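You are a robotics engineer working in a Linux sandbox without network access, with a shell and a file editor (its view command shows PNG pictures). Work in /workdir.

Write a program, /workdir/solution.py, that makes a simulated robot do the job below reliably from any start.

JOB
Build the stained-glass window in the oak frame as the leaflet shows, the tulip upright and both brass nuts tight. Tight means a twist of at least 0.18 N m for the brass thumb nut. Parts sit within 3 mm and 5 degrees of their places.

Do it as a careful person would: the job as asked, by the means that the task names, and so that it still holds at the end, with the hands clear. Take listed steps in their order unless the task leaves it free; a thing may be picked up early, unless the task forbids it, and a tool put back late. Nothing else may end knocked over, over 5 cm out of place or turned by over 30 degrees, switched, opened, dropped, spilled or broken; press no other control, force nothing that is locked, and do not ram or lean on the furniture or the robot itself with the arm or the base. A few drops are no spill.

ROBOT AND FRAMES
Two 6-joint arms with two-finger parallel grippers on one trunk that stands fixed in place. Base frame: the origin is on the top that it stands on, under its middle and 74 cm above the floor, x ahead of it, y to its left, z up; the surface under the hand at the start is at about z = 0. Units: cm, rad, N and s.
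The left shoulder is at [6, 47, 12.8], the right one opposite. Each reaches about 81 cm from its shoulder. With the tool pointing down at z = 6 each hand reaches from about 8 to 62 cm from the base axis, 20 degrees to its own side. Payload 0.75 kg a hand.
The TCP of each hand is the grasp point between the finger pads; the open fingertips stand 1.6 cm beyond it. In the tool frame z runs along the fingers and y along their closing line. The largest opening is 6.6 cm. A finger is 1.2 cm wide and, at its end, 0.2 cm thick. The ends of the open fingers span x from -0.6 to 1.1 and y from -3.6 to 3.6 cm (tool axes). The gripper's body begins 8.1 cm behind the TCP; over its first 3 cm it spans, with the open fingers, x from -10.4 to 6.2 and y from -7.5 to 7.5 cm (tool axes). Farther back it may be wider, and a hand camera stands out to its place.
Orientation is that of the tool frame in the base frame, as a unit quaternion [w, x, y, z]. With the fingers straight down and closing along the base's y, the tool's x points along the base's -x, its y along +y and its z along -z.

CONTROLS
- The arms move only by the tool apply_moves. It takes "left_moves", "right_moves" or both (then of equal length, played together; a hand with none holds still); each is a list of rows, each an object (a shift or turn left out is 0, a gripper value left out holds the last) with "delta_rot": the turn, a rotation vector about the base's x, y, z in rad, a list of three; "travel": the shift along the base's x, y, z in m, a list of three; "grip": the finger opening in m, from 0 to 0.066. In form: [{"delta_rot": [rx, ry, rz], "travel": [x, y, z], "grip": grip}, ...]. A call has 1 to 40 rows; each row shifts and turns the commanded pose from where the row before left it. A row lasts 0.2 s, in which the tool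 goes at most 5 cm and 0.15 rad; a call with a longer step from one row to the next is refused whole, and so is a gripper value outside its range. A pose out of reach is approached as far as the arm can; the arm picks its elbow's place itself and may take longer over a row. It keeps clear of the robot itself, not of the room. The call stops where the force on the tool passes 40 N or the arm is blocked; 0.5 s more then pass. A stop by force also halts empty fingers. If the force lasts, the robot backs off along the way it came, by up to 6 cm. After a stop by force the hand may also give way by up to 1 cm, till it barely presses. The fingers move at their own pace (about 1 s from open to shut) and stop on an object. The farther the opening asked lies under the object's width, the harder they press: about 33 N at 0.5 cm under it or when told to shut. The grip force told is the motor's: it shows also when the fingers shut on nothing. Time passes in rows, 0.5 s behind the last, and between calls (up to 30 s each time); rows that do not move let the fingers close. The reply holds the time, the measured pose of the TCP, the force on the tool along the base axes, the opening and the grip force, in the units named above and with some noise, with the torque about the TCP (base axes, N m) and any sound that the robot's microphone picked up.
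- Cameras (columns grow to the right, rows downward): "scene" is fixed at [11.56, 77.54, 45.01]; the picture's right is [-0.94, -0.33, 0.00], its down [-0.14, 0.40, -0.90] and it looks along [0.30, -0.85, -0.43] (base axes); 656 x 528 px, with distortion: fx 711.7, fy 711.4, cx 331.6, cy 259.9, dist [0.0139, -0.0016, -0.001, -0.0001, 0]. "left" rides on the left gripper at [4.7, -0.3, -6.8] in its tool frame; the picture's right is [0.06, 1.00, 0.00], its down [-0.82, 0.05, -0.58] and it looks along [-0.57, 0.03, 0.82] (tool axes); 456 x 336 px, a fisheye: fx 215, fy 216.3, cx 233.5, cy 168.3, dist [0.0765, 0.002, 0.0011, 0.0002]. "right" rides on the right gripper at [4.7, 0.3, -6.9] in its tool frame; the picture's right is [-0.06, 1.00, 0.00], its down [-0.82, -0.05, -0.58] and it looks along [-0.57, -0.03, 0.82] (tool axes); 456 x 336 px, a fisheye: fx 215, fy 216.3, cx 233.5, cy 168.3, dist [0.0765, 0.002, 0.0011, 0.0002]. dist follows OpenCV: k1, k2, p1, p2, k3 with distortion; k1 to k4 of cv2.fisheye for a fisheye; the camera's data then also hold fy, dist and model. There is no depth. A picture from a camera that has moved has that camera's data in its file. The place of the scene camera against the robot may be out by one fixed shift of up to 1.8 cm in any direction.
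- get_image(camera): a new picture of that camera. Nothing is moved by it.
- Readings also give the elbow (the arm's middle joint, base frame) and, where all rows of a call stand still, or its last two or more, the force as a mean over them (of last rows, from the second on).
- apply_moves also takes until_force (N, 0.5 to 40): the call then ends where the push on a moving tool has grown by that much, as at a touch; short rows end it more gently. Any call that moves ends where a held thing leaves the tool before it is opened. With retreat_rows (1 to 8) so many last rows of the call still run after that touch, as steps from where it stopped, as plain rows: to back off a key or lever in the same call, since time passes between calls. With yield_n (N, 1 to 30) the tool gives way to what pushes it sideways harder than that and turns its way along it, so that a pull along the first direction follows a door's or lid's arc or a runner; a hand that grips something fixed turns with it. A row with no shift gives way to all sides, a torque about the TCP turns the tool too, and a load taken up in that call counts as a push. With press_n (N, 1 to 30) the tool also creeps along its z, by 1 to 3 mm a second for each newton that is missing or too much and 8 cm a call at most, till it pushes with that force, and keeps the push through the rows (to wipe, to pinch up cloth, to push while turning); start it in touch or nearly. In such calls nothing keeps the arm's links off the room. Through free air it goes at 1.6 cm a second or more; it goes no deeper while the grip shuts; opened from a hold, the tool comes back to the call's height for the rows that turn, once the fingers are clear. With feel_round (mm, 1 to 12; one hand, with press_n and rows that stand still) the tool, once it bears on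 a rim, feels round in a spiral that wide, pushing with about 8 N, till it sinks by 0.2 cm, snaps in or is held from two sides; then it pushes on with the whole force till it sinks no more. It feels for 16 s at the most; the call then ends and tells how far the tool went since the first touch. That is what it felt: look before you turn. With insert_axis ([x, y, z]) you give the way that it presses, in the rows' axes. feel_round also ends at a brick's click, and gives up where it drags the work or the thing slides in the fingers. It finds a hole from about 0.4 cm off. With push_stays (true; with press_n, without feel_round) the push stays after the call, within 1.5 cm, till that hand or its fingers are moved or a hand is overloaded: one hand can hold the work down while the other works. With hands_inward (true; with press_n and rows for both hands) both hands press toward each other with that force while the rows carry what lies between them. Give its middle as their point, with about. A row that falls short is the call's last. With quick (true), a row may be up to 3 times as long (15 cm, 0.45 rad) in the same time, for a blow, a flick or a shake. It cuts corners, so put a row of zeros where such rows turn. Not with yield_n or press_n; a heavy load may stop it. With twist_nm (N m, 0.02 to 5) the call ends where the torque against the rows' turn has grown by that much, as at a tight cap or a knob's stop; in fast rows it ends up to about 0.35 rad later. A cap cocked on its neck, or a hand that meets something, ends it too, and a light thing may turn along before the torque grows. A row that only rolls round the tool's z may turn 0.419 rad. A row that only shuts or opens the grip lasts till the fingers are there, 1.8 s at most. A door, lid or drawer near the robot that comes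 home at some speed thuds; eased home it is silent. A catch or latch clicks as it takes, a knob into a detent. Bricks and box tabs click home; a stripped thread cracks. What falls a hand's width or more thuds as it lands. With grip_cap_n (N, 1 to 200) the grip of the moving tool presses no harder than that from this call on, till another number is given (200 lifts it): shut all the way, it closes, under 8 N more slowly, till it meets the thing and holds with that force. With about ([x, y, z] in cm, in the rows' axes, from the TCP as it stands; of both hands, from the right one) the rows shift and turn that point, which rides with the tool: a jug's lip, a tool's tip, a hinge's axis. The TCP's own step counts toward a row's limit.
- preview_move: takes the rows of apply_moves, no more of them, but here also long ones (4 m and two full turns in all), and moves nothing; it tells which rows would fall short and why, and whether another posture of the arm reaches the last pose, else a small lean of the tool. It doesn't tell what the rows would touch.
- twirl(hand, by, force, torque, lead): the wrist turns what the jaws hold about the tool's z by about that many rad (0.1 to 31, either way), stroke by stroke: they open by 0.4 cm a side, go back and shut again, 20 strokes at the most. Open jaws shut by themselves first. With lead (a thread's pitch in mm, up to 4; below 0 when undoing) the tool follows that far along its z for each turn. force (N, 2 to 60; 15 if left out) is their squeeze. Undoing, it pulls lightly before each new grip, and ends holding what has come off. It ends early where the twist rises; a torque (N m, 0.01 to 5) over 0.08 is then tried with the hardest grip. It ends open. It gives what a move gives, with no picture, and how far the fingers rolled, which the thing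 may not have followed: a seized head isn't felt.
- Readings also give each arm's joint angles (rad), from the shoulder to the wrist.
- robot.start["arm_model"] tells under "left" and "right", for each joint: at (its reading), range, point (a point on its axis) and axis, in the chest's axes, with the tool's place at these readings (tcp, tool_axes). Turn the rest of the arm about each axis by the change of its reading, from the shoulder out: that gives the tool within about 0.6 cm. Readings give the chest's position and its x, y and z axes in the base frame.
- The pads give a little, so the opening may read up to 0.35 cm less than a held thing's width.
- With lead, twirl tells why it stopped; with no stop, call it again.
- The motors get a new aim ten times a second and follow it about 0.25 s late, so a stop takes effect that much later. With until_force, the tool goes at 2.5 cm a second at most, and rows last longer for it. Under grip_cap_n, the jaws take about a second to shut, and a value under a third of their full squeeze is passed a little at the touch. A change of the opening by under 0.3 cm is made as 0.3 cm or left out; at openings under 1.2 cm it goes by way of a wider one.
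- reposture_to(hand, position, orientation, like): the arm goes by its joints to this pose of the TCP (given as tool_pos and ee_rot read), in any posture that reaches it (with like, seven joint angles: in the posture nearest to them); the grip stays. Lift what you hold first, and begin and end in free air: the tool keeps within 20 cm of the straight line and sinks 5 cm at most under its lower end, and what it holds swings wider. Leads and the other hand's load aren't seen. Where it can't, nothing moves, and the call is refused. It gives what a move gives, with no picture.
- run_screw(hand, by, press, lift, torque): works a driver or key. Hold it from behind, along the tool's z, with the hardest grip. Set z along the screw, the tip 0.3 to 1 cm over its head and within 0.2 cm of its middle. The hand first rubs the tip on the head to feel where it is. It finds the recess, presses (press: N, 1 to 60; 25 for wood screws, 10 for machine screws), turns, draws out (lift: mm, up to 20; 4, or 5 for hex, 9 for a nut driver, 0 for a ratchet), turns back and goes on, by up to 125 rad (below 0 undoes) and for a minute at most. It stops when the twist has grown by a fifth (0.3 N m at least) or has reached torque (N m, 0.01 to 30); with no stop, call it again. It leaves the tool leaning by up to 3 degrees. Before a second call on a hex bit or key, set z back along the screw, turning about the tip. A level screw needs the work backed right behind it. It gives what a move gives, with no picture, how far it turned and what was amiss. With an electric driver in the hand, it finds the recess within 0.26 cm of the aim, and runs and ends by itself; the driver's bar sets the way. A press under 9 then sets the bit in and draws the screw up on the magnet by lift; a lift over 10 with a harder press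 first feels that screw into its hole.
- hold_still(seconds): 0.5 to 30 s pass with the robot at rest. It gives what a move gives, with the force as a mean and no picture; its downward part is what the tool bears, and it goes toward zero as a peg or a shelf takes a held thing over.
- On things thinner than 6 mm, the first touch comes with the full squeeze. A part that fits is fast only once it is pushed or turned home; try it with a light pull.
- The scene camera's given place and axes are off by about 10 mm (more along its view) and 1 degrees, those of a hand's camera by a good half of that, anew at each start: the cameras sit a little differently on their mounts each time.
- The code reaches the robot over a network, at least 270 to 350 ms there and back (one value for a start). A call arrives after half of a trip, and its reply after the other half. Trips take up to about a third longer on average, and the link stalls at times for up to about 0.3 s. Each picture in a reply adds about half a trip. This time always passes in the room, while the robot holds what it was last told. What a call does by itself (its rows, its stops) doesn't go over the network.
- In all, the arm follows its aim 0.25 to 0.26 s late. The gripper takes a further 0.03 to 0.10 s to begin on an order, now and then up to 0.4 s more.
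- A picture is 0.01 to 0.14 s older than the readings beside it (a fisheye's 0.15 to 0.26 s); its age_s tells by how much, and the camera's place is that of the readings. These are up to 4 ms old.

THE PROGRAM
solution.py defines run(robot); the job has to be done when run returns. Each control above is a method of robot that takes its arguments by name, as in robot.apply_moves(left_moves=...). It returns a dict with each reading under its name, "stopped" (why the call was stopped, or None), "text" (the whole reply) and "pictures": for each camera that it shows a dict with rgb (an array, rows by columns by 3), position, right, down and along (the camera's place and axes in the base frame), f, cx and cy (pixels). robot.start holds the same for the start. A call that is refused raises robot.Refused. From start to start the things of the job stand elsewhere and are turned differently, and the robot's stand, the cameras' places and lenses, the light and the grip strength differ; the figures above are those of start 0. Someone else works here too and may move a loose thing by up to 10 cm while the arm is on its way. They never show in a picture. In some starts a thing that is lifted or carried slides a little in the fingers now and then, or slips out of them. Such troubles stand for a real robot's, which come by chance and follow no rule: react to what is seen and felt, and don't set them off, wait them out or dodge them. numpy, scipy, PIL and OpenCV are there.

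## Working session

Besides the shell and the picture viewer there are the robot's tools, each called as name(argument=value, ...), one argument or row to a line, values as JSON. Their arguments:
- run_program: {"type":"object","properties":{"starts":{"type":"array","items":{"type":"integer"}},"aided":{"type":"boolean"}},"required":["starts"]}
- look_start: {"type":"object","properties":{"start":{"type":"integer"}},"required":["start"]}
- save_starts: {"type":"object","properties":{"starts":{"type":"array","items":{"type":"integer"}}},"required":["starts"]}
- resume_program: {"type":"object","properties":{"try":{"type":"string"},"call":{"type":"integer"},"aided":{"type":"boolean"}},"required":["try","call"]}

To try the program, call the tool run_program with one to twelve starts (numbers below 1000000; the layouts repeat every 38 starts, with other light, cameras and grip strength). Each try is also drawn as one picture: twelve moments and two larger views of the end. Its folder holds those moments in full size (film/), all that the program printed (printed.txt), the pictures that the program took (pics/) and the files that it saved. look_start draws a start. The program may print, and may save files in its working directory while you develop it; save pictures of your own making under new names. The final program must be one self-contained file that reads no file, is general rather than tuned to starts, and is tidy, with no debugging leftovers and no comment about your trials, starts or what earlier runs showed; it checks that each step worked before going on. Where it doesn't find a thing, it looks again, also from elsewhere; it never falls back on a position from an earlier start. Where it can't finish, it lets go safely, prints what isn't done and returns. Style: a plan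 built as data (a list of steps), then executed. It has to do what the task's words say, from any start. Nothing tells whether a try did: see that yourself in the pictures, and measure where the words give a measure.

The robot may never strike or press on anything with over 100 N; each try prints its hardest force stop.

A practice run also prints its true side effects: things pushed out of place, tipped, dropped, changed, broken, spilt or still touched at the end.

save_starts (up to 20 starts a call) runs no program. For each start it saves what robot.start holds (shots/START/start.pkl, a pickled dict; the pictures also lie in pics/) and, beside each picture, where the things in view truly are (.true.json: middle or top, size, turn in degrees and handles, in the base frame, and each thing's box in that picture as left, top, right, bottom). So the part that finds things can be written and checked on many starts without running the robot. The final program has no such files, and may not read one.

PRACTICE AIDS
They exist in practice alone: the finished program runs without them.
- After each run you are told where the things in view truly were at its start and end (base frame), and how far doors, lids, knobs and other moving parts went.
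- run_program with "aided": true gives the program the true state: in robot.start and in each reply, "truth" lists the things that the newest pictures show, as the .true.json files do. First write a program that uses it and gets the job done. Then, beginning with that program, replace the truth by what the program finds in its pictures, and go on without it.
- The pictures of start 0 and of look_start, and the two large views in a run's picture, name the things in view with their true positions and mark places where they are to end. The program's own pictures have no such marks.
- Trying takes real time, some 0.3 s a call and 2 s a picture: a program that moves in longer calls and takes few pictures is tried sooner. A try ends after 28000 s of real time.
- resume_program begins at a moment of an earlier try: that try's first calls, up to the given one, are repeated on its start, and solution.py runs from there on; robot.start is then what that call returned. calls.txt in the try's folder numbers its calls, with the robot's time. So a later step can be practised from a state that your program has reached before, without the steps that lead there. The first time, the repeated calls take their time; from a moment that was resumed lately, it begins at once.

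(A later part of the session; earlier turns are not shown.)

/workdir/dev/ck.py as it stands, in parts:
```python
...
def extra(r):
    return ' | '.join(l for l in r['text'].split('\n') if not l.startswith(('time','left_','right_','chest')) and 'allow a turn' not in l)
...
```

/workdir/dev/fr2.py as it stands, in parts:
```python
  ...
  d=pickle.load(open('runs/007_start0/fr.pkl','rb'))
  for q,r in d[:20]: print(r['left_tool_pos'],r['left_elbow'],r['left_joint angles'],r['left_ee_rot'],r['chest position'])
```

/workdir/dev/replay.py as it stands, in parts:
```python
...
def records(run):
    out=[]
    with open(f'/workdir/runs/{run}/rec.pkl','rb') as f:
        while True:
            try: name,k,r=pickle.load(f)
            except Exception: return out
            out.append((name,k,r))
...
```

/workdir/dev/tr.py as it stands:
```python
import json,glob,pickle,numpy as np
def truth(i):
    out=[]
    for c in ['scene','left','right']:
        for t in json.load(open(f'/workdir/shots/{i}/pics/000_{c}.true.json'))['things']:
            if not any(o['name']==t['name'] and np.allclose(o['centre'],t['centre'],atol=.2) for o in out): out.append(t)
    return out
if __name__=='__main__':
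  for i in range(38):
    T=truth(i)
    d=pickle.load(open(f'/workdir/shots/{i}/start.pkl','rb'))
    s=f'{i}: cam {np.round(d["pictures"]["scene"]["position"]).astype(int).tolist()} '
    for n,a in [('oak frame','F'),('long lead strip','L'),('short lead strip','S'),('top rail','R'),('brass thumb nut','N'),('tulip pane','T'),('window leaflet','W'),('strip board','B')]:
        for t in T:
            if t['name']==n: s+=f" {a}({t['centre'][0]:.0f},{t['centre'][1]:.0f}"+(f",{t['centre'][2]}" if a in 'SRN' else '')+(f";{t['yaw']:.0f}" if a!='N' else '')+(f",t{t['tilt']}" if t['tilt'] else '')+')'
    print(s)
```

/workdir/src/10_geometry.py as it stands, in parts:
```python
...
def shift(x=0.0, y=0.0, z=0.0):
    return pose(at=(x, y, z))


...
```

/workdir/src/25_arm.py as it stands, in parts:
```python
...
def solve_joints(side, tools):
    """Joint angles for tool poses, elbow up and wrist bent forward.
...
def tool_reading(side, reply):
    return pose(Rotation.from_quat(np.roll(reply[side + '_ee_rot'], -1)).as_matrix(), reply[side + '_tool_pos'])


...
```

```bash
cd /workdir && sed -n '200,218p' runs/026_start650/calls.txt | cut -c1-300; cat src/25_arm.py; cat dev/rec.py dev/ins.py
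```

```text
200 572.2 s apply_moves
201 572.5 s get_image
202 581.8 s apply_moves
203 589.5 s apply_moves
204 598.1 s apply_moves
205 598.5 s get_image
206 599.1 s get_image
207 602.3 s apply_moves
208 611.8 s apply_moves
209 614.6 s apply_moves
210 616.2 s hold_still
211 618.2 s apply_moves
212 619.6 s hold_still
213 621.9 s apply_moves
214 623.5 s hold_still
215 625.0 s apply_moves
216 626.5 s hold_still
217 628.7 s apply_moves
218 630.1 s hold_still


# ---------------------------------------------------------------- the arms' geometry

SHOULDERS = {'left': np.array([6.0, 47.0, 12.79]), 'right': np.array([6.0, -47.0, 12.79])}
UPPER_ARM, ELBOW_ANGLE, FOREARM, HAND = 30.594, 0.1974, 30.0, 19.98
LEAST_BEND, LEAST_RADIUS = 0.1326, 6.0
JOINT_AXES = (2, 1, 1, 2, 1, 2)
JOINT_PLACES = np.array([(0, 0, 0), (0, 0, 0), (UPPER_ARM * np.sin(ELBOW_ANGLE), 0, UPPER_ARM * np.cos(ELBOW_ANGLE)),
                         (0, 0, FOREARM), (0, 0, 0), (0, 0, HAND)])
WAIST, UPPER, FORE, ROLL, WRIST, TOOL = range(6)
LINK_WEIGHTS = ((UPPER, (1, 0, 17), 8.8), (FORE, (0, 0, 15), 7.8), (TOOL, (-1, 0, -12), 8.8))
SAG = np.array([0.0, 2.4, 2.0, 19.0, 7.0, 0.0]) * 1e-3
FRICTION, LOAD_FRICTION = np.array([2.2, 4.0, 5.2, 2.7, 2.1, 2.2]) * 1e-3, np.array([0, 1.2, 0, 0, 0, 0]) * 1e-3


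def joint_limits(side):
    """The range that is used; toward the middle the waist ends where the arm would meet the trunk."""
    waist = (-1.31, 0.9) if side == 'left' else (-0.9, 1.31)
    return np.array([waist, (-1.3, 1.18), (0.36, 2.8), (-2.98, 2.98), (0.25, 2.14), (-2.98, 2.98)]).T


def link_poses(side, joints):
    """The six links' poses for rows of joint angles; the last is the tool's."""
    joints = np.atleast_2d(joints)
    steps = np.tile(np.eye(4), (6, len(joints), 1, 1))
    for step, axis, angles, place in zip(steps, JOINT_AXES, joints.T, JOINT_PLACES):
        i, j = (axis + 1) % 3, (axis + 2) % 3
        step[:, i, i] = step[:, j, j] = np.cos(angles)
        step[:, j, i], step[:, i, j], step[:, :3, 3] = np.sin(angles), -np.sin(angles), place
    steps[0, :, :3, 3] = SHOULDERS[side]
    return np.stack(list(itertools.accumulate(steps, np.matmul)), 1)


def tool_pose(side, joints):
    return link_poses(side, joints)[0, TOOL]


def solve_joints(side, tools):
    """Joint angles for tool poses, elbow up and wrist bent forward.

    They may lie beyond the limits; the elbow does so the more, the farther a pose is out of reach.
    """
    wrist = tools[..., :3, 3] - HAND * tools[..., :3, 2] - SHOULDERS[side]
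    waist, out = np.arctan2(wrist[..., 1], wrist[..., 0]), np.hypot(wrist[..., 0], wrist[..., 1])
    cosine = (norm(wrist) ** 2 - UPPER_ARM ** 2 - FOREARM ** 2) / (2 * UPPER_ARM * FOREARM)
    bend = np.arccos(np.clip(cosine, -1, np.cos(LEAST_BEND)))
    elbow = bend + ELBOW_ANGLE - np.maximum(cosine - np.cos(LEAST_BEND), 0) / np.sin(LEAST_BEND)
    lean = np.arctan2(out, wrist[..., 2]) - np.arctan2(FOREARM * np.sin(bend), UPPER_ARM + FOREARM * np.cos(bend))
    cw, sw, cp, sp = np.cos(waist), np.sin(waist), np.cos(lean + bend), np.sin(lean + bend)
    forearm = np.stack([cw * cp, sw * cp, -sp, -sw, cw, 0 * cw, cw * sp, sw * sp, cp], -1).reshape(*cw.shape, 3, 3)
    rest = forearm @ tools[..., :3, :3]
    return np.stack([waist, lean - ELBOW_ANGLE, elbow, np.arctan2(rest[..., 1, 2], rest[..., 0, 2]),
                     np.arccos(rest[..., 2, 2].clip(-1, 1)), np.arctan2(rest[..., 2, 1], -rest[..., 2, 0])], -1)


def wrist_leeway(joints):
    """How much nearer the wrist may come to the waist's axis, on which the waist would have to spin."""
    lean = joints[..., UPPER]
    return UPPER_ARM * np.sin(lean + ELBOW_ANGLE) + FOREARM * np.sin(lean + joints[..., FORE]) - LEAST_RADIUS


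def joint_room(side, joints):
    """How far the joints are from their nearest limit; 12 cm of the arm's reach count as a rad."""
    low, high = joint_limits(side)
    bend = joints[..., FORE] - ELBOW_ANGLE
    spare = (UPPER_ARM + FOREARM) / 8 * (bend * np.abs(bend) - (low[FORE] - ELBOW_ANGLE) ** 2)
    room = np.minimum(joints - low, high - joints)
    room[..., FORE] = np.minimum(np.minimum(spare, wrist_leeway(joints) - 2.0) / 12, high[FORE] - joints[..., FORE])
    return room.min(-1)


def within_limits(side, joints):
    low, high = joint_limits(side)
    return joints.clip(low - 0.03, high + 0.03)


def joint_twists(links):
    """The twist, in the base frame, that each joint gives the tool per rad."""
    axes = np.array([link[:3, axis] for link, axis in zip(links, JOINT_AXES)])
    return np.c_[np.cross(links[:, :3, 3], axes), axes].T


def slackness(side, joints):
    """For rows of joint angles: how far each joint sags behind its command, and how far friction holds it back."""
    links, torque = link_poses(side, joints), np.zeros(np.atleast_2d(joints).shape)
    for link, centre, weight in LINK_WEIGHTS:
        at = carry(links[:, link], np.array([centre], float))[:, 0]
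        for joint in range(link + 1):
            torque[:, joint] += weight * np.cross(links[:, joint, :3, JOINT_AXES[joint]], at - links[:, joint, :3, 3])[:, 2] / 100
    return SAG * torque, FRICTION + LOAD_FRICTION * np.abs(torque)


def tool_reading(side, reply):
    return pose(Rotation.from_quat(np.roll(reply[side + '_ee_rot'], -1)).as_matrix(), reply[side + '_tool_pos'])


def camera_pose(picture):
    left, _, right = np.linalg.svd(np.array([picture['right'], picture['down'], picture['along']]).T)
    return pose(left @ right, picture['position'])
import pickle,time
class Recorder:
    """logs calls (pictures as png) to rec.pkl"""
    def __init__(s,robot):
        s.r=robot;s.start=robot.start;s.Refused=robot.Refused;s.f=open('rec.pkl','wb');s.n=0;s.last=robot.start;s.put('start',{},robot.start);s.pics=0;s.pic={}
    def put(s,name,k,r):
        r=dict(r)
        if r.get('pictures'): r['pictures']={c:{**p,'rgb':cv2.imencode('.png',p['rgb'])[1]} for c,p in r['pictures'].items() if c!='scene' or name!='start'}
        pickle.dump((name,k,r),s.f);s.f.flush()
    def __getattr__(s,name):
        def call(**k):
            r=getattr(s.r,name)(**k);s.n+=1;s.put(name,k,r)
            if name=='get_image': s.pics+=1;s.pic=r
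            elif name!='preview_move': s.last=r
            return r
        return call
"""ins.py tag runglob [steps]: replays recorded insertions through the present estimator; prints the estimated miss at the real entry"""
from core import *
from replay import records,unpack
import re
exec(open('/workdir/dev/ck.py').read())
log=lambda *a:None
class R0:
    n=0
    def __init__(s,st): s.start=st
def events(run):
    L=open(f'/workdir/runs/{run}/log.txt').read().split('\n');out=[];cur=None
    for l in L:
        m=re.match(r"CK (\d+) \((\d+), 'held'\)",l)
        if m: cur=dict(ck=int(m[1]),k=int(m[2]),ats=[],stud=None)
        elif cur and l.startswith('    at '):
            z=[float(x) for x in re.search(r'z \[(.*?)\]',l)[1].split()];cur['ats'].append((int(l.split()[1]),np.mean(z)))
        elif cur and l.startswith('TROUBLE'): cur['fail']=True;out.append(cur);cur=None
        elif cur and l.startswith(' located'): out.append(cur);cur=None
    return out
def replay(run,R,e,verbose=False,show=None):
    B,_=load(R0(None),f'/workdir/runs/{run}/ck_{e["ck"]}.pkl');W,F,E,D=B.world,B.fitting,B.eyes,B.driver
    step=PLAN[e['k']];arm=[a for a in W.arms if a.load][0];part=arm.load;seat=F.seat(step)
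    for t in F.built():
        if t.kind is LONG: W.reset(t,B.frame,shift(np.sign(t.place[0,3])*SOCKET_U,0,SOCKET_FLOOR),STANDING if 'STANDING' in globals() else spread(.03,.03,.02,.05,.05,1.5))
    lim=seat.entry-(0.3 if part.kind is NUT else 1.0 +.3*(part.kind is SHORT))
    end=next((c for c,z in e['ats'] if z<lim and all(z2<seat.entry for c2,z2 in e['ats'] if c2>c)),None) if not e.get('fail') else e['ats'][-1][0] if e['ats'] else None
    if end is None: return
    A={a.side:a for a in W.arms};i=e['ck']+1;first=True;obs=0;errs=[]
    while i<=end:
        n,k,r=R[i]
        if n=='get_image':
            if first:
                first=False;tw=min(part.kind.twins,key=lambda t:norm(twist_of(invert(seat.place)@part.world()@t)[3:]));W.relabel(part,tw)
            pics=[]
            while R[i][0]=='get_image': pics.append(R[i]);i+=1
            q=list(pics);obs+=len(pics)>1
            class Rob:
                def get_image(s,camera): p=q.pop(0);assert p[1]['camera']==camera;return {'pictures':{camera:unpack(p[2]['pictures'][camera])}}
            E.robot=Rob();V=[];sn=E.snap
            E.snap=lambda a:(V.append(sn(a)),V[-1])[1]
            try: F.watch(part) if len(pics)>1 else F.see_frame([B.hands.check_hold(arm)])
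            except Trouble as t: print('  trouble',t)
            E.snap=sn
            T=[t for t in pics[-1][2].get('truth') or [] if part.name.split()[0] in t['name'] and norm(part.middle()-t['centre'])<5]
            if T: errs.append(T[0]['tilt']-np.arccos(abs(part.world()[2,2]))/DEG if T[0]['tilt']<90 else 180-T[0]['tilt']-np.arccos(abs(part.world()[2,2]))/DEG)
            if verbose: print('  ',i,F.miss(step,part).ravel(),twist_of(invert(seat.place)@part.world())[3:]/DEG,T and T[0]['tilt'],part.middle()-(T[0]['centre'] if T else 0))
            if show is not None: show+=[draw(E.aim(v),W.shapes(),s=2,txt=str(i)) for v in V]
        else: D.take(r);i+=1
    return F.miss(step,part),obs,errs,part.kind.name
if __name__=='__main__':
    rows=[]
    for d in sorted(sum((glob.glob('/workdir/runs/'+g+'*') for g in sys.argv[2].split(',')),[])):
        run=os.path.basename(d);R=records(run)
        for e in events(run):
            if len(sys.argv)>3 and str(e['k']) not in sys.argv[3].split(','): continue
            if e.get('fail') or len(e['ats'])>130: continue
            o=replay(run,R,e)
            if o: rows.append((run,e['k'],len(e['ats']),*o))
    pickle.dump(rows,open(f'/workdir/tmp/ins_{sys.argv[1]}.pkl','wb'))
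```

```bash
cd /workdir && cat src/60_plan.py
```

```text
# ---------------------------------------------------------------- choosing grips

# A part comes straight down to its seat. `entry` is how high above it the part first meets its
# guides, and `drop` from how high it may slide home where the hand cannot follow it.
Seat = namedtuple('Seat', 'place entry drop')
# A pick tells the tool's pose against the thing and its opening; the grip is the hold after it has shut.
Pick = namedtuple('Pick', 'cost arm grip tool opening')
# A loose thing may be taken askew, for the closing fingers turn it into line.
Style = namedtuple('Style', 'cost room yaw tilt')
STYLES = sorted(Style(narrow + 0.12 * abs(yaw) + 0.16 * abs(tilt), room, yaw * DEG, tilt * DEG)
                for narrow, room in ((0, 2.0), (0.5, 1.3)) for yaw in (0, -18, 18, -32, 32) for tilt in (0, -12, 12, -24, 24))
HOVER, STAND_OFF, SOFT_DROP = 2.0, 5.0, 7.5
HAND_OVER_COST, PUT_DOWN_COST = 6.0, 9.0
NUT_OPENING, STROKE_STEP = 4.2, 10 * DEG


def opening_for(grip, room=2.0):
    return round(min(grip.width + room, WIDEST), 1)


def lift_for(thing):
    """How far a thing has to rise to be free of what it rests in."""
    if thing.parent and thing.parent.kind is FRAME:
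        return STUD_TOP + 0.5 - carry(thing.place, thing.kind.shape.corners)[:, 2].min()
    return 4.5 if thing.kind is LONG else 3.8 if thing.kind is PANE else 3.0


def raised(places, heights):
    """Each of the poses at each of the heights above it."""
    return np.array([shift(z=height) for height in heights]) @ places[:, None]


def tip_lift(tools):
    """How far to raise poses of the tool for a held thing and the fingertips to clear the table."""
    return 0.2 + np.maximum(-carry(tools, fingertips(3.0))[..., 2].min(-1), 0)


def by_width(grips):
    """The numbers of the grips, in groups of one width."""
    return {width: [number for number, grip in enumerate(grips) if grip.width == width]
            for width in {grip.width for grip in grips}}


def nearness(gaps, margin):
    """What it costs to come so near to an obstacle."""
    return np.where(gaps > margin, 1.2 * np.maximum(1.5 - gaps, 0) ** 2 + 30 * np.maximum(0.35 - gaps, 0) ** 2, np.inf)


def strain(room):
    """What it costs to come so near to a joint's limit."""
    return np.where(room > 0.01, 75 * np.maximum(0.2 - room, 0) ** 2 + 2500 * np.maximum(0.07 - room, 0) ** 2, np.inf)


def path_costs(arm, tools, obstacles, opening, margin):
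    """For rows of poses: what each pose costs for being near an obstacle or a joint's limit."""
    joints = arm.joints_for(tools)
    room = joint_room(arm.side, joints)
    gaps, usable = np.full(room.shape, -1.0), (room > 0.01).all(1) & (np.ptp(joints, axis=1) < 1.5).all(1)
    if usable.any():
        gaps[usable] = clearance(arm, joints[usable].reshape(-1, 6), obstacles, opening, cap=1.5).reshape(-1, tools.shape[1])
    return nearness(gaps, margin) + strain(room)


def table_costs(tools, opening):
    """What poses cost for bringing the hand's body or the wrist near the table."""
    corners = hand_shape(opening).corners
    body = np.r_[corners[corners[:, 2] < -2], box(4.5, 4.5, (-HAND - 4, -HAND), BLACK).corners]
    return nearness(carry(tools, body)[..., 2].min(1), 0.2)


def second_holds(kind, held, grips):
    """For each of the grips the tool poses with which another hand can take it beside the one that holds."""
    tools = np.array([twin @ grip.tool for grip in grips for twin in kind.twins])
    free = norm(carry(tools, -12 * Z[None])[:, 0] - carry(held.tool, -12 * Z)) > 15
    giver = [(hand_shape(opening_for(held, 1.0)), held.tool)]
    for (width, group), back in itertools.product(by_width(grips).items(), (0, 2, 4)):
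        rows = free & np.isin(np.arange(len(tools)) // len(kind.twins), group)
        if rows.any():
            free[rows] = shape_clearance(hand_shape(opening_for(grips[group[0]])), tools[rows] @ shift(z=-back), giver, 1.0) > 0.5
    return [own[usable] for own, usable in zip(tools.reshape(len(grips), -1, 4, 4), free.reshape(len(grips), -1))]


class Planner:
    """Chooses hands and grips. It leaves the idle arm out of account, as that makes room when asked."""

    def __init__(self, world):
        self.world, self.passes = world, {}

    def surroundings(self, thing):
        return self.world.room + self.world.shapes([thing])

    def picks(self, thing, place, arm, style=STYLES[0]):
        """For each of the kind's grips the best way to take the thing from that place."""
        kind, scene, result = thing.kind, self.world.shapes([thing]), {}
        obstacles = self.surroundings(thing)[1:] + [(kind.shape, place)]
        heights = carry(place, kind.shape.corners)[:, 2]
        margin = min(0.18, np.ptp(heights) / 5) + min(heights.min(), 0)
        for width, group in by_width(kind.grips).items():
            opening = opening_for(kind.grips[group[0]], style.room)
            holds = place @ np.array([twin @ kind.grips[number].tool for number in group for twin in kind.twins])
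            pads = poses(np.eye(3), carry(holds, PAD[None])[:, 0])
            tools = pads @ turn(Z, style.yaw) @ invert(pads) @ holds @ shift(*PAD) @ turn(X, style.tilt) @ shift(*-PAD)
            tips = carry(tools, fingertips(opening, opening + 1.0))
            floor = support_height(scene, tips.reshape(-1, 3)[:, :2]).reshape(len(tools), -1) + margin
            lifts = poses(np.eye(3), np.maximum(floor - tips[..., 2], 0).max(1)[:, None] * Z)
            holds, tools = lifts @ holds, lifts @ tools
            depth = heights.max() - carry(tools, fingertips(width))[..., 2].reshape(-1, 2, 2).min(2).max(1)
            way = np.stack([tools @ shift(z=-STAND_OFF), tools @ shift(z=-STAND_OFF / 2), tools], 1)
            costs = path_costs(arm, way, obstacles, opening, 0.03).max(1) + 1.5 * (1 + tools[:, 2, 2]) + style.cost
            costs += table_costs(tools, opening)
            for failed in thing.failed_picks:
                costs += 3.0 * np.maximum(np.abs(tools[:, :3, 1] @ failed[:3, 1]) * (tools[:, :3, 2] @ failed[:3, 2]), 0) ** 12
            costs += strain(joint_room(arm.side, arm.joints_for(shift(z=lift_for(thing)) @ tools))) / 2
            costs += np.where(depth > 0.25, 15 * np.maximum(0.7 - depth, 0), np.inf)
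            for number, row in zip(group, np.arange(len(costs)).reshape(len(group), -1)):
                best, grip = row[costs[row].argmin()], kind.grips[number]
                result[number] = Pick(costs[best] + grip.cost, arm, grip._replace(tool=invert(place) @ holds[best]),
                                      invert(place) @ tools[best], opening)
        return [result[number] for number in range(len(kind.grips))]

    def placings(self, thing, seat, arm, grips):
        """For each grip: the cost of seating the thing, its pose there, and how high above that it is let go."""
        kind, obstacles = thing.kind, self.surroundings(thing)
        places = seat.place @ np.array(kind.twins)
        heights = np.r_[np.arange(0, min(seat.drop, seat.entry) + 0.1, 0.5), seat.entry, seat.entry + HOVER]
        result = [(np.inf, None, None)] * len(grips)
        for width, group in by_width(grips).items():
            group = [number for number in group if grips[number].seating < NEVER]
            if not group:
                continue
            tools = np.array([place @ grips[number].tool for number in group for place in places])
            costs = path_costs(arm, raised(tools, heights), obstacles, width + 0.4, 0.15)
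            worst = np.maximum.accumulate(costs[:, ::-1], 1)[:, :1:-1] + heights[:-2] + 6.0 * (heights[:-2] > SOFT_DROP)
            total = (worst.min(1) + 2.0 * (1 + tools[:, 2, 2]) * (kind is not LONG)).reshape(len(group), -1)
            for row, number in enumerate(group):
                twin = total[row].argmin()
                release = heights[worst[row * len(places) + twin].argmin()]
                result[number] = total[row, twin] + grips[number].seating, places[twin], release
        return result

    def outlook(self, thing, seat):
        """For each arm and each of the kind's grips: what it costs to seat the thing, with up to three hand-overs."""
        kind = thing.kind
        outlook = direct = {arm: np.array([cost for cost, _, _ in self.placings(thing, seat, arm, kind.grips)])
                            for arm in self.world.arms}
        if kind is not NUT and kind.name not in self.passes:
            self.passes[kind.name] = np.array([
                [grip.cost + HAND_OVER_COST if len(holds) else np.inf
                 for grip, holds in zip(kind.grips, second_holds(kind, held, kind.grips))] for held in kind.grips])
        for _ in range(0 if kind is NUT else 3):
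            outlook = {arm: np.minimum(direct[arm], (self.passes[kind.name] + outlook[arm.other]).min(1)) for arm in direct}
        return outlook

    def best_pick(self, thing, place, outlook, styles, limit=np.inf):
        """The pick that leads to the seat at the least cost, with that cost; or None."""
        least, best = min(costs.min() for costs in outlook.values()), None
        for style, arm in itertools.product(styles, self.world.arms):
            if style.cost + least + 1.0 < limit:
                for pick, later in zip(self.picks(thing, place, arm, style), outlook[arm]):
                    if pick.cost + later < limit:
                        limit, best = pick.cost + later, pick._replace(cost=pick.cost + later)
        return best

    def choose(self, things, outlook):
        """Which of these things to take, and how. One that lies loose may be put down and taken anew."""
        least, best, limit = min(costs.min() for costs in outlook.values()), (None, None), np.inf
        for styles, thing in itertools.product((STYLES[:2], STYLES[2:]), things):
            later = outlook
            if thing.parent is None and thing.kind in (SHORT, NUT, RAIL):
                later = {arm: np.minimum(costs, least + PUT_DOWN_COST + 3.0) for arm, costs in outlook.items()}
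            elif styles[0] is not STYLES[0]:
                continue
            pick = self.best_pick(thing, thing.world(), later, styles, limit)
            if pick:
                best, limit = (thing, pick), pick.cost
        return best

    def meeting(self, thing, giver, held, hold, count=2500):
        """The giver's readings at which the other hand can take the thing in that hold; or None."""
        taker, obstacles = giver.other, self.surroundings(thing)
        spots = RANDOM.uniform((14, -22, 16), (40, 22, 42), (count, 3))
        places = poses(Rotation.random(count, RANDOM).as_matrix(), spots) @ shift(*-thing.kind.shape.middle)
        givers, takers = (arm.joints_for(np.stack([places @ tool, places @ tool @ shift(z=-STAND_OFF)], 1))
                          for arm, tool in ((giver, held.tool), (taker, hold)))
        room = np.minimum(joint_room(giver.side, givers).min(1), joint_room(taker.side, takers).min(1))
        for index in np.argsort(-np.minimum(room, 0.35) + 0.002 * way_between(givers[:, 0], giver.joints))[:40]:
            load = thing.kind.shape, invert(held.tool)
            if (room[index] > 0.08 and clearance(giver, givers[index], obstacles, load=load).min() > 2.9
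                    and clearance(taker, takers[index], obstacles + giver.shapes(givers[index, 0])[:2]).min() > 2.9):
                return givers[index, 0]
        return None

    def takeover(self, thing, giver, held, outlook, limit):
        """The best pick for the other hand, with what it costs from there on, and the giver's readings for it."""
        grips = thing.kind.grips
        if thing.kind is NUT or not outlook[giver.other].min() + HAND_OVER_COST < limit:
            return None, None
        options = [(later + grip.cost + HAND_OVER_COST, grip, hold) for grip, later, holds
                   in zip(grips, outlook[giver.other], second_holds(thing.kind, held, grips)) for hold in holds]
        for cost, grip, hold in sorted(options, key=lambda option: option[0])[:12]:
            joints = self.meeting(thing, giver, held, hold) if cost < limit else None
            if joints is not None:
                return Pick(cost, giver.other, grip._replace(tool=hold), hold, opening_for(grip)), joints
        return None, None

    def resting_places(self, thing, arm, held, anyhow=False, count=600):
        """Free places on the table where the hand can lay the thing down, the easiest first; or let it go there anyhow."""
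        kind, obstacles = thing.kind, self.surroundings(thing)
        ways = [rest.place @ twin for rest in kind.rests if rest.rarity != TIPPED for twin in kind.twins[:4]]
        hanging = turn(Y, np.pi) @ invert(held.tool)
        ways.append(shift(z=-carry(hanging, kind.shape.corners)[:, 2].min()) @ hanging)
        which = RANDOM.integers(len(ways) - 1 + anyhow, size=count)
        places = poses(Rotation.from_rotvec(RANDOM.uniform(-np.pi, np.pi, (count, 1)) * Z).as_matrix(),
                       RANDOM.uniform((14, -38, 0), (48, 32, 0), (count, 3))) @ np.array(ways)[which]
        lifts = tip_lift(places @ held.tool)
        tools = poses(np.eye(3), lifts[:, None] * Z) @ places @ held.tool
        costs = path_costs(arm, raised(tools, (0, STAND_OFF)), obstacles, opening_for(held, 1.0), 0.03).max(1) + 8.0 * lifts
        costs += 2.0 * (1 + tools[:, 2, 2]) + 20.0 * (which == len(ways) - 1) + 10.0 * (np.abs(places[:, 2, 2]) < 0.5)
        gaps = shape_clearance(kind.shape, places, obstacles[1:], 5.0)
        costs += np.where(gaps > 1.5, 5.0 - gaps, np.inf)
        return [places[index] for index in np.argsort(costs) if np.isfinite(costs[index])]

    def stopover(self, thing, arm, held, outlook, limit):
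        """The place to lay the thing down at, if taking it anew from there costs less than the limit; or None."""
        best, limit = None, limit - PUT_DOWN_COST
        if thing.kind in (SHORT, NUT, RAIL) and min(costs.min() for costs in outlook.values()) + 1.0 < limit:
            for number, place in enumerate(self.resting_places(thing, arm, held)[:60]):
                if best is not None and number >= 12:
                    break
                pick = self.best_pick(thing, place, outlook, STYLES[:1], limit)
                if pick:
                    best, limit = place, pick.cost
        return best

    def stroke(self, nut, seat):
        """The pick from which a nut on its stud is turned best, and the angle of the clockwise stroke from there."""
        obstacles, angles, best = self.surroundings(nut), -STROKE_STEP * np.arange(36), (np.inf, None, None)
        turns = np.array([turn(Z, angle) for angle in angles])
        for arm, grip in itertools.product(self.world.arms, NUT.grips):
            tools = seat.place @ turns @ grip.tool
            costs = path_costs(arm, raised(tools, (0.1, 0.7)), obstacles, NUT_OPENING, 0.03).max(1)
            first = path_costs(arm, np.stack([tools, tools @ shift(z=-STAND_OFF)], 1), obstacles, NUT_OPENING, 0.03)[:, 1]
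            jumps = np.abs(arm.joints_for(tools) - np.roll(arm.joints_for(tools), 1, 0)).max(1) > 3 * STROKE_STEP
            worst = np.maximum(costs, first) + 4.0 * (1 + grip.tool[2, 2])
            for steps in range(1, 19):
                worst = np.maximum(worst, np.roll(np.where(jumps, np.inf, costs + 4.0 * (1 + grip.tool[2, 2])), -steps))
                if steps >= 3 and worst.min() + 50 / steps < best[0]:
                    hold = turns[worst.argmin()] @ grip.tool
                    best = worst.min() + 50 / steps, Pick(0.0, arm, grip._replace(tool=hold), hold, NUT_OPENING), steps
        if best[1] is None:
            raise Trouble('no hand can turn the nut')
        return best[1], best[2] * STROKE_STEP
```

```bash
cd /workdir/dev && cat replay.py core.py ck.py | head -120; cat > /tmp/a.py <<'E'
from ins import *
R=records('026_start650')
for i in range(203,216):
    n,k,r=R[i]
    print(i,n,{a:(len(b) if isinstance(b,list) else b) for a,b in k.items()},r.get('stopped'))
    if n!='get_image':
        print('   ',r['text'][:420].replace('\n',' | '))
        print('   J',solve_joints('left',tool_reading('left',r)),r['left_joint angles'])
E
cp /tmp/a.py a.py; python3 a.py
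```

```text
from core import *
from tr import truth
def records(run):
    out=[]
    with open(f'/workdir/runs/{run}/rec.pkl','rb') as f:
        while True:
            try: name,k,r=pickle.load(f)
            except Exception: return out
            out.append((name,k,r))
def unpack(p): return {**p,'rgb':cv2.imdecode(p['rgb'],1)}
def tp(t): return shift(*t['centre'][:2])@turn(Z,t['yaw']*DEG)
def survey_views(run,each=None):
    R=records(run);st=dict(R[0][2]);st['pictures']={c:unpack(p) for c,p in st['pictures'].items()}
    W=World(st);D=Driver(None,W);E=Eyes(None,W,D);V=[];A={a.side:a for a in W.arms}
    def got(v):
        V.append(v)
        if each: each(E,v)
    for a in W.arms: got(E.snap(a,st['pictures'][a.side]))
    for name,k,r in R[1:]:
        if name=='get_image': got(E.snap(A[k['camera']],unpack(r['pictures'][k['camera']])))
        else: D.take(r)
    return W,E,V
"""loads the src modules into one namespace, plus drawing helpers"""
import glob,pickle,time,sys,os
os.environ.setdefault('OPENBLAS_NUM_THREADS','1')
for _f in sorted(glob.glob('/workdir/src/*.py')): exec(compile(open(_f).read(),_f,'exec'))
np.set_printoptions(precision=2,suppress=True,linewidth=200)
def rq(r,h):
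    j=r[h+'_joint angles']; s=-1 if h=='left' else 1
    return np.array([s*j[0],j[1],j[3],s*j[4],j[5],s*j[6]])
def rpose(r,h):
    w,x,y,z=r[h+'_ee_rot']; return pose(Rotation.from_quat([x,y,z,w]).as_matrix(),r[h+'_tool_pos'])
def draw(view,items,others=(),s=2,txt='',crop=None):
    im=cv2.resize(np.ascontiguousarray(view.rgb[:,:,::-1]),None,fx=s,fy=s,interpolation=cv2.INTER_CUBIC)
    cols=[(255,0,255),(255,255,0),(0,0,255),(0,255,255),(255,0,0),(0,255,0)]
    for k,(sh,pl) in enumerate(items):
        rp=view.robot_parts;view.robot_parts=[p for p in rp if p[1] is not pl]
        o=Outline(view,sh,pl,[i for i in list(items)+list(others) if i[1] is not pl],gap=6/s);view.robot_parts=rp
        for u in o.projected(pl)[0]: cv2.circle(im,tuple(np.round(((u+.5)*s-.5)*8).astype(int).tolist()),6 if s<4 else 9,cols[k%6],-1,cv2.LINE_AA,3)
    if crop is not None:
        x,y,w,h=crop;x=int(np.clip(x-w/2,0,456-w));y=int(np.clip(y-h/2,0,336-h));im=im[y*s:(y+h)*s,x*s:(x+w)*s].copy()
    cv2.putText(im,txt,(5,18),0,.55,(0,0,0),4);cv2.putText(im,txt,(5,18),0,.55,(255,255,255),1);return im
def sheet(ims,n,f='/workdir/tmp/s.png'):
    ims=list(ims)
    while len(ims)%n: ims.append(ims[0]*0)
    cv2.imwrite(f,np.vstack([np.hstack(ims[i:i+n]) for i in range(0,len(ims),n)]))
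import os
def log(*a):
    with open('log.txt','a') as f: f.write(' '.join(str(np.round(x,2) if isinstance(x,(np.ndarray,float,np.floating)) else x) for x in a)+'\n')
np.set_printoptions(precision=2,suppress=True,linewidth=200)
def dump(B,tag):
    """checkpoint for resume_program"""
    W=B.world;P=W.parts();ix={id(p):i for i,p in enumerate(P)}
    enc=lambda v:('#',ix[id(v)]) if isinstance(v,Body) else ('g',tuple(v)) if isinstance(v,Grip) else ('h',(ix[id(v[0])],v[1])) if isinstance(v,tuple) and v and isinstance(v[0],Body) else ('v',v)
    d=dict(cov=W.covariance,parts=[{k:enc(v) for k,v in vars(p).items() if k!='kind'} for p in P],room=(W.room[1][0].bounds[1,1],W.room[2][0].bounds[0,0],W.room[3][0].bounds[0,1]),start=getattr(B,'start0',None) or B.robot.start,tag=tag)
    try: pickle.dump(d,open(f'ck_{B.robot.n+getattr(B,"n0",0)}.pkl','wb'))
    except Exception as e: log('CKFAIL',e)
    log('CK',B.robot.n+getattr(B,'n0',0),tag,'t=%.0f cpu=%.0f'%(B.robot.last['time'],time.process_time()))
def load(robot,path):
    d=pickle.load(open(path,'rb'));st=robot.start;robot.start=d['start'];B=Builder(robot);robot.start=st;B.start0=d['start'];B.n0=int(path.split('ck_')[1][:-4])
    W=B.world;P=W.parts();W.covariance=d['cov'];W.room=room_shapes(*d['room'])
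    for p,vs in zip(P,d['parts']): vars(p).update({k:P[v] if t=='#' else Grip(*v) if t=='g' else (P[v[0]],v[1]) if t=='h' else v for k,(t,v) in vs.items()})
    return B,d['tag']
class Spy:
    """logs fits and saves overlays"""
    def __init__(s,B):
        s.B=B;E=B.eyes;m=E.measure;s.n=0;s.view=None;s.txt='';s.on=False;sn=E.snap
        def measure(view,thing,*a,**k):
            r=m(view,thing,*a,**k)
            if view is s.view and len(s.txt)<90: s.txt+=' %s%.2f'%(thing.name[:2],r.quality)
            return r
        def snap(arm,*a):
            s.flush();s.view=sn(arm,*a);s.txt='';s.call=B.robot.n+getattr(B,'n0',0);s.state=None;return s.view
        E.measure=measure;E.snap=snap;pl=B.driver.play
        def play(*a,**k):
            s.flush();r=pl(*a,**k)
            if not r: log('  STOP',B.robot.n+getattr(B,'n0',0),B.driver.stop,extra(B.robot.last)[:200])
            t=B.robot.last['text']
            if 'hear' in t or 'sound' in t or 'thud' in t or 'click' in t or 'crack' in t: log('  SOUND',[l for l in t.split('\n') if any(w in l for w in('hear','sound','thud','click','crack'))])
            return r
        B.driver.play=play
    def flush(s):
        v=s.view;s.view=None
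        if v is None or not s.on: return
        s.B.eyes.aim(v);items=s.B.world.shapes();pts=[]
        for k,(sh,p) in enumerate(items):
            if norm(carry(p,sh.middle)-v.pose[:3,3])<45: pts.append(Outline(v,sh,p,[i for i in items if i[1] is not p],gap=3).projected(p)[0])
        os.makedirs('ov',exist_ok=True);pickle.dump((cv2.imencode('.png',v.rgb)[1],pts,f'{s.call}{v.arm.side[0]}'+s.txt),open(f'ov/{s.call}.pkl','wb'));log('  pic',s.call,v.arm.side[0],s.txt)
def truth_of(B,name,near):
    r=B.robot.r.get_image(camera='scene');B.robot.n+=1;c=[t for t in r.get('truth',[]) if name in t['name']]
    return c and (lambda t:(t['centre'],t['yaw'],t['tilt'],t['foot_top_z']))(min(c,key=lambda t:norm(np.array(t['centre'])-near)))
def extra(r):
    return ' | '.join(l for l in r['text'].split('\n') if not l.startswith(('time','left_','right_','chest')) and 'allow a turn' not in l)
def force(B,arm): return np.array(B.robot.last.get(arm.side+'_mean force',B.robot.last[arm.side+'_ft_force']))
def resume(robot):
    B,tag=load(robot,'/workdir/runs/'+open('/workdir/dev/resume.txt').read().strip());S=Spy(B);S.on=True;return B,S,tag
203 apply_moves {'left_moves': 34} None
    time: 589.5 | left_tool_pos: [33.03, -4.59, 30.13] | left_ee_rot: [0.195, 0.695, 0.673, -0.164] | left_ft_force: [3.8, -5.7, 7.6] | left_mean force: [3.78, -5.41, 6.68] | left_wrist_torque: [-0.09, -0.09, 0.06] | left_grip_width: 0.27 | left_grip_force: 32.6 | left_joint angles: [1.009, 0.841, 0.0, 0.037, 0.241, 1.798, -0.485] | left_elbow: [19.99, 24.69, 28.41] | right_tool_pos: [30.05, -42.26, 32.93] | right_ee_rot: [0.149, -0.147, 0.97
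   J [-1.01  0.68  0.37 -0.24  1.63  0.52] [1.009, 0.841, 0.0, 0.037, 0.241, 1.798, -0.485]
204 apply_moves {'right_moves': 38} None
    time: 598.1 | left_tool_pos: [33.03, -4.64, 30.02] | left_ee_rot: [0.193, 0.695, 0.673, -0.164] | left_ft_force: [4.1, -4.9, 5.6] | left_mean force: [3.53, -5.42, 5.84] | left_wrist_torque: [0.05, -0.03, 0.01] | left_grip_width: 0.27 | left_grip_force: 33.0 | left_joint angles: [1.009, 0.843, 0.0, 0.035, 0.241, 1.798, -0.485] | left_elbow: [20.1, 24.7, 28.3] | right_tool_pos: [37.16, -11.35, 21.3] | right_ee_rot: [0.682, -0.613, -0.384, -
   J [-1.01  0.69  0.35 -0.24  1.64  0.52] [1.009, 0.843, 0.0, 0.035, 0.241, 1.798, -0.485]
205 get_image {'camera': 'left'} None
206 get_image {'camera': 'right'} None
207 apply_moves {'left_moves': 7} None
    time: 602.3 | left_tool_pos: [33.17, -4.9, 28.96] | left_ee_rot: [0.182, 0.695, 0.676, -0.162] | left_ft_force: [-3.5, 7.0, -9.4] | left_mean force: [-3.13, 5.4, -8.73] | left_wrist_torque: [0.13, 0.13, -0.08] | left_grip_width: 0.27 | left_grip_force: 33.0 | left_joint angles: [1.009, 0.841, 0.0, 0.079, 0.241, 1.782, -0.487] | left_elbow: [19.99, 24.69, 28.4] | right_tool_pos: [37.14, -11.35, 21.24] | right_ee_rot: [0.682, -0.613, -0.383
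   J [-1.01  0.72  0.31 -0.24  1.66  0.52] [1.009, 0.841, 0.0, 0.079, 0.241, 1.782, -0.487]
208 apply_moves {'right_moves': 39} None
    time: 611.8 | left_tool_pos: [33.12, -4.85, 29.16] | left_ee_rot: [0.184, 0.695, 0.676, -0.161] | left_ft_force: [-1.4, 3.7, -5.4] | left_mean force: [-1.68, 3.02, -6.19] | left_wrist_torque: [0.08, 0.08, -0.01] | left_grip_width: 0.27 | left_grip_force: 32.7 | left_joint angles: [1.009, 0.836, 0.0, 0.082, 0.239, 1.78, -0.487] | left_elbow: [20.01, 24.8, 28.5] | right_tool_pos: [29.97, -41.94, 32.96] | right_ee_rot: [0.147, -0.145, 0.978,
   J [-1.01  0.71  0.32 -0.23  1.66  0.52] [1.009, 0.836, 0.0, 0.082, 0.239, 1.78, -0.487]
209 apply_moves {'left_moves': 40} None
    time: 614.6 | left_tool_pos: [33.31, -3.37, 31.99] | left_ee_rot: [0.173, 0.572, 0.777, -0.197] | left_ft_force: [2.6, -5.6, 3.8] | left_wrist_torque: [-0.18, -0.06, 0.03] | left_grip_width: 0.27 | left_grip_force: 32.9 | left_joint angles: [0.991, 0.805, 0.0, 0.042, 0.248, 1.812, -0.159] | left_elbow: [20.08, 25.5, 29.28] | left hand out of reach, approached as far as the arm can: row 9 (row 9: joint 3 at its end (1 is at the shoulde
   J [-0.99  0.65  0.35 -0.24  1.66  0.2 ] [0.991, 0.805, 0.0, 0.042, 0.248, 1.812, -0.159]
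210 hold_still {'seconds': 0.6} None
    time: 616.2 | left_tool_pos: [33.29, -3.34, 32.07] | left_ee_rot: [0.174, 0.572, 0.777, -0.197] | left_ft_force: [3.2, -4.4, 2.0] | left_mean force: [3.06, -4.73, 3.5] | left_wrist_torque: [-0.15, -0.13, 0.01] | left_grip_width: 0.27 | left_grip_force: 32.5 | left_joint angles: [0.991, 0.805, 0.0, 0.04, 0.248, 1.813, -0.159] | left_elbow: [20.08, 25.5, 29.28] | right_tool_pos: [29.96, -41.96, 33.05] | right_ee_rot: [0.149, -0.145, 0.978, 
   J [-0.99  0.65  0.36 -0.24  1.66  0.2 ] [0.991, 0.805, 0.0, 0.04, 0.248, 1.813, -0.159]
211 apply_moves {'left_moves': 25} None
    time: 618.2 | left_tool_pos: [34.1, -4.73, 32.32] | left_ee_rot: [0.16, 0.397, 0.871, -0.243] | left_ft_force: [-2.7, 5.6, -9.2] | left_wrist_torque: [0.15, 0.15, -0.09] | left_grip_width: 0.27 | left_grip_force: 32.9 | left_joint angles: [0.997, 0.785, 0.0, 0.094, 0.23, 1.71, 0.236] | left_elbow: [19.8, 25.69, 29.8] | left hand out of reach, approached as far as the arm can: row 5 (row 5: joint 3 at its end (1 is at the shoulder); sh
   J [-1.    0.67  0.3  -0.23  1.59 -0.21] [0.997, 0.785, 0.0, 0.094, 0.23, 1.71, 0.236]
212 hold_still {'seconds': 0.6} None
    time: 619.6 | left_tool_pos: [34.09, -4.71, 32.38] | left_ee_rot: [0.161, 0.397, 0.87, -0.243] | left_ft_force: [-2.0, 4.7, -7.8] | left_mean force: [-2.71, 4.71, -7.9] | left_wrist_torque: [0.16, 0.09, -0.08] | left_grip_width: 0.27 | left_grip_force: 32.7 | left_joint angles: [0.997, 0.784, 0.0, 0.098, 0.23, 1.709, 0.236] | left_elbow: [19.8, 25.71, 29.9] | right_tool_pos: [29.98, -41.97, 33.11] | right_ee_rot: [0.15, -0.145, 0.978, 0.0
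   J [-1.    0.67  0.31 -0.23  1.59 -0.21] [0.997, 0.784, 0.0, 0.098, 0.23, 1.709, 0.236]
213 apply_moves {'left_moves': 12} None
    time: 621.9 | left_tool_pos: [33.72, -3.89, 33.77] | left_ee_rot: [0.163, 0.407, 0.863, -0.252] | left_ft_force: [2.9, -3.6, 2.6] | left_wrist_torque: [-0.16, -0.11, 0.11] | left_grip_width: 0.27 | left_grip_force: 33.1 | left_joint angles: [0.986, 0.787, 0.0, 0.035, 0.255, 1.752, 0.223] | left_elbow: [20.0, 25.8, 29.8] | left hand out of reach, approached as far as the arm can: row 3 (row 3: joint 3 at its end (1 is at the shoulder);
   J [-0.99  0.62  0.36 -0.25  1.59 -0.18] [0.986, 0.787, 0.0, 0.035, 0.255, 1.752, 0.223]
214 hold_still {'seconds': 0.6} None
    time: 623.5 | left_tool_pos: [33.72, -3.88, 33.8] | left_ee_rot: [0.164, 0.408, 0.862, -0.252] | left_ft_force: [1.4, -1.9, -0.1] | left_mean force: [1.43, -2.58, 0.59] | left_wrist_torque: [-0.07, -0.11, 0.09] | left_grip_width: 0.27 | left_grip_force: 33.4 | left_joint angles: [0.986, 0.787, 0.0, 0.035, 0.255, 1.752, 0.222] | left_elbow: [20.0, 25.8, 29.8] | right_tool_pos: [29.96, -42.0, 33.17] | right_ee_rot: [0.15, -0.145, 0.978, 0.0
   J [-0.99  0.62  0.37 -0.25  1.59 -0.18] [0.986, 0.787, 0.0, 0.035, 0.255, 1.752, 0.222]
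215 apply_moves {'left_moves': 13} None
    time: 625.0 | left_tool_pos: [33.62, -3.41, 34.47] | left_ee_rot: [0.164, 0.415, 0.858, -0.255] | left_ft_force: [2.6, -4.9, 2.2] | left_wrist_torque: [-0.2, -0.1, 0.09] | left_grip_width: 0.27 | left_grip_force: 32.6 | left_joint angles: [0.979, 0.775, 0.0, 0.035, 0.271, 1.763, 0.206] | left_elbow: [20.11, 26.1, 30.11] | left hand out of reach, approached as far as the arm can: row 3 (row 3: joint 3 at its end (1 is at the shoulder);
   J [-0.98  0.61  0.36 -0.27  1.61 -0.16] [0.979, 0.775, 0.0, 0.035, 0.271, 1.763, 0.206]
```

```bash
cd /workdir/dev && cat > a.py <<'E'
from ins import *
import sys
R=records('026_start650')
for i in range(199,204):
    n,k,r=R[i]
    if n!='get_image':
        print(i,{a:(len(b) if isinstance(b,list) else b) for a,b in k.items()},solve_joints('left',tool_reading('left',r)),r['left_joint angles'],extra(r)[:300])
print(R[0][2]['arm_model']['left'])
print(extra(R[209][2]))
print(extra(R[213][2]))
n,k,r=R[203]
T=tool_reading('left',R[202][2])
for row in k['left_moves']:
    if row:
        T=shift(*np.array(row['travel'])*100)@T; T[:3,:3]=Rotation.from_rotvec(row['delta_rot']).as_matrix()@T[:3,:3]
        print(solve_joints('left',T))
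for d in sorted(glob.glob('/workdir/runs/02[3-6]*')):
    run=os.path.basename(d);R=records(run)
    m=[(r[s+'_joint angles'][3],i,s) for i,(n,k,r) in enumerate(R) if 'left_joint angles' in r for s in('left','right')]
    print(run,min(m),sum(x[0]<0.4 for x in m),sum(x[0]<0.2 for x in m))
E
python3 a.py
```

```text
199 {'left_moves': 2} [-0.85  0.24  1.84  0.33  1.51 -2.64] [0.852, 0.241, 0.0, 1.841, -0.33, 1.506, 2.639] 
200 {'left_moves': 8} [-0.85  0.18  1.79  0.33  1.61 -2.6 ] [0.852, 0.187, 0.0, 1.787, -0.328, 1.614, 2.602] 
202 {'left_moves': 40} [-0.95 -0.07  0.7  -0.16  1.39  0.26] [0.953, -0.063, 0.0, 0.693, 0.159, 1.395, -0.262] 
203 {'left_moves': 34} [-1.01  0.68  0.37 -0.24  1.63  0.52] [1.009, 0.841, 0.0, 0.037, 0.241, 1.798, -0.485] 
{'at': [0.93846, 0.51801, 0.0, 0.69604, 0.00209, 1.94499, 0.93166], 'range': [[-3.05433, 3.05433], [-1.81514, 1.22173], [0.0, 0.0], [0.03491, 3.10669], [-3.05433, 3.05433], [-1.8326, 2.19911], [-3.05433, 3.05433]], 'point': [[6.0, 47.0, -4.8], [6.0, 47.0, 0.0], [6.0, 47.0, 0.0], [17.84, 30.84, 23.12], [28.92, 15.73, 30.1], [34.46, 8.17, 33.59], [34.33, 8.3, 23.12]], 'axis': [[0.0, 0.0, -1.0], [0.8066, 0.5911, 0.0], [0.0, 0.0, 0.0], [0.8066, 0.5911, 0.0], [-0.5539, 0.7559, -0.3491], [0.8071, 0.5905, -0.002], [0.012, -0.013, 0.9998]], 'slides': [False, False, False, False, False, False, False], 'tcp': [34.22, 8.43, 13.62], 'tool_axes': [[-0.9999, 0.0067, 0.0113], [0.0068, 0.9999, 0.0129], [-0.0112, 0.013, -0.9999]]}
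left hand out of reach, approached as far as the arm can: row 9 (row 9: joint 3 at its end (1 is at the shoulder); short by 0.6 cm and 0.105 rad)
left hand out of reach, approached as far as the arm can: row 3 (row 3: joint 3 at its end (1 is at the shoulder); short by 0.7 cm and 0.035 rad)
[-0.96 -0.07  0.69 -0.16  1.37  0.32]
[-0.96 -0.08  0.68 -0.17  1.37  0.34]
[-0.96 -0.04  0.67 -0.17  1.39  0.34]
[-0.96  0.01  0.64 -0.18  1.42  0.35]
[-0.95  0.08  0.59 -0.19  1.48  0.37]
[-0.95  0.16  0.53 -0.19  1.53  0.39]
[-0.95  0.24  0.47 -0.2   1.59  0.4 ]
[-0.95  0.3   0.42 -0.21  1.64  0.41]
[-0.95  0.32  0.4  -0.21  1.65  0.42]
[-0.95  0.34  0.38 -0.22  1.67  0.42]
[-0.95  0.4   0.31 -0.22  1.71  0.43]
[-0.96  0.46  0.2  -0.23  1.73  0.45]
[-0.96  0.51  0.09 -0.24  1.76  0.47]
[-0.96  0.57 -0.01 -0.24  1.78  0.5 ]
[-0.96  0.61 -0.06 -0.25  1.8   0.51]
[-0.96  0.62 -0.09 -0.25  1.8   0.52]
[-0.96  0.62 -0.09 -0.25  1.8   0.52]
[-0.96  0.62 -0.09 -0.25  1.8   0.52]
[-0.96  0.63 -0.09 -0.24  1.79  0.52]
[-0.97  0.63 -0.09 -0.24  1.79  0.52]
[-0.97  0.63 -0.1  -0.24  1.79  0.52]
[-0.97  0.64 -0.1  -0.24  1.78  0.51]
[-0.97  0.64 -0.11 -0.24  1.78  0.51]
[-0.97  0.64 -0.11 -0.24  1.77  0.51]
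[-0.97  0.66 -0.1  -0.24  1.77  0.51]
[-0.98  0.68 -0.11 -0.23  1.75  0.51]
[-0.99  0.7  -0.12 -0.23  1.72  0.51]
[-1.    0.7  -0.11 -0.23  1.71  0.51]
[-1.    0.7  -0.09 -0.23  1.7   0.51]
[-1.    0.69 -0.03 -0.22  1.68  0.52]
[-1.01  0.7   0.02 -0.22  1.66  0.52]
[-1.01  0.71  0.04 -0.22  1.65  0.52]
023_start536 (0.73, 0, 'left') 0 0
023_start539 (0.63, 94, 'right') 0 0
023_start544 (0.757, 126, 'right') 0 0
023_start546 (0.695, 140, 'right') 0 0
023_start553 (0.691, 116, 'left') 0 0
023_start554 (0.782, 56, 'right') 0 0
023_start559 (0.531, 113, 'right') 0 0
023_start562 (0.757, 18, 'right') 0 0
023_start564 (0.482, 0, 'left') 0 0
023_start566 (0.955, 16, 'right') 0 0
023_start567 (0.709, 95, 'right') 0 0
023_start568 (0.667, 74, 'left') 0 0
024_start609 (1.047, 7, 'left') 0 0
024_start616 (1.051, 16, 'right') 0 0
024_start618 (0.976, 37, 'right') 0 0
024_start623 (0.969, 16, 'right') 0 0
024_start624 (0.639, 0, 'left') 0 0
024_start625 (0.96, 1, 'left') 0 0
024_start626 (0.897, 0, 'left') 0 0
024_start628 (1.03, 1, 'left') 0 0
024_start631 (1.005, 0, 'left') 0 0
024_start632 (1.059, 17, 'right') 0 0
024_start633 (0.649, 84, 'right') 0 0
024_start645 (0.766, 112, 'left') 0 0
025_start609 (0.464, 662, 'right') 0 0
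025_start616 (0.326, 124, 'right') 1 0
025_start618 (0.559, 443, 'left') 0 0
025_start623 (0.569, 285, 'right') 0 0
025_start624 (0.408, 468, 'right') 0 0
025_start625 (0.44, 875, 'left') 0 0
025_start626 (0.454, 267, 'left') 0 0
025_start628 (0.354, 188, 'left') 5 0
025_start631 (0.284, 234, 'left') 16 0
025_start632 (0.442, 590, 'right') 0 0
025_start633 (0.368, 764, 'right') 5 0
025_start645 (0.661, 826, 'right') 0 0
026_start650 (0.031, 273, 'left') 72 72
026_start661 (0.45, 749, 'left') 0 0
026_start662 (0.672, 350, 'left') 0 0
026_start667 (0.635, 192, 'left') 0 0
026_start671 (0.284, 815, 'right') 5 0
026_start672 (0.384, 848, 'right') 3 0
026_start674 (0.463, 407, 'left') 0 0
026_start676 (0.258, 179, 'left') 1 0
026_start678 (0.215, 0, 'left') 3 0
026_start680 (0.489, 811, 'left') 0 0
026_start681 (0.475, 181, 'right') 0 0
026_start682 (0.262, 661, 'right') 2 0
```

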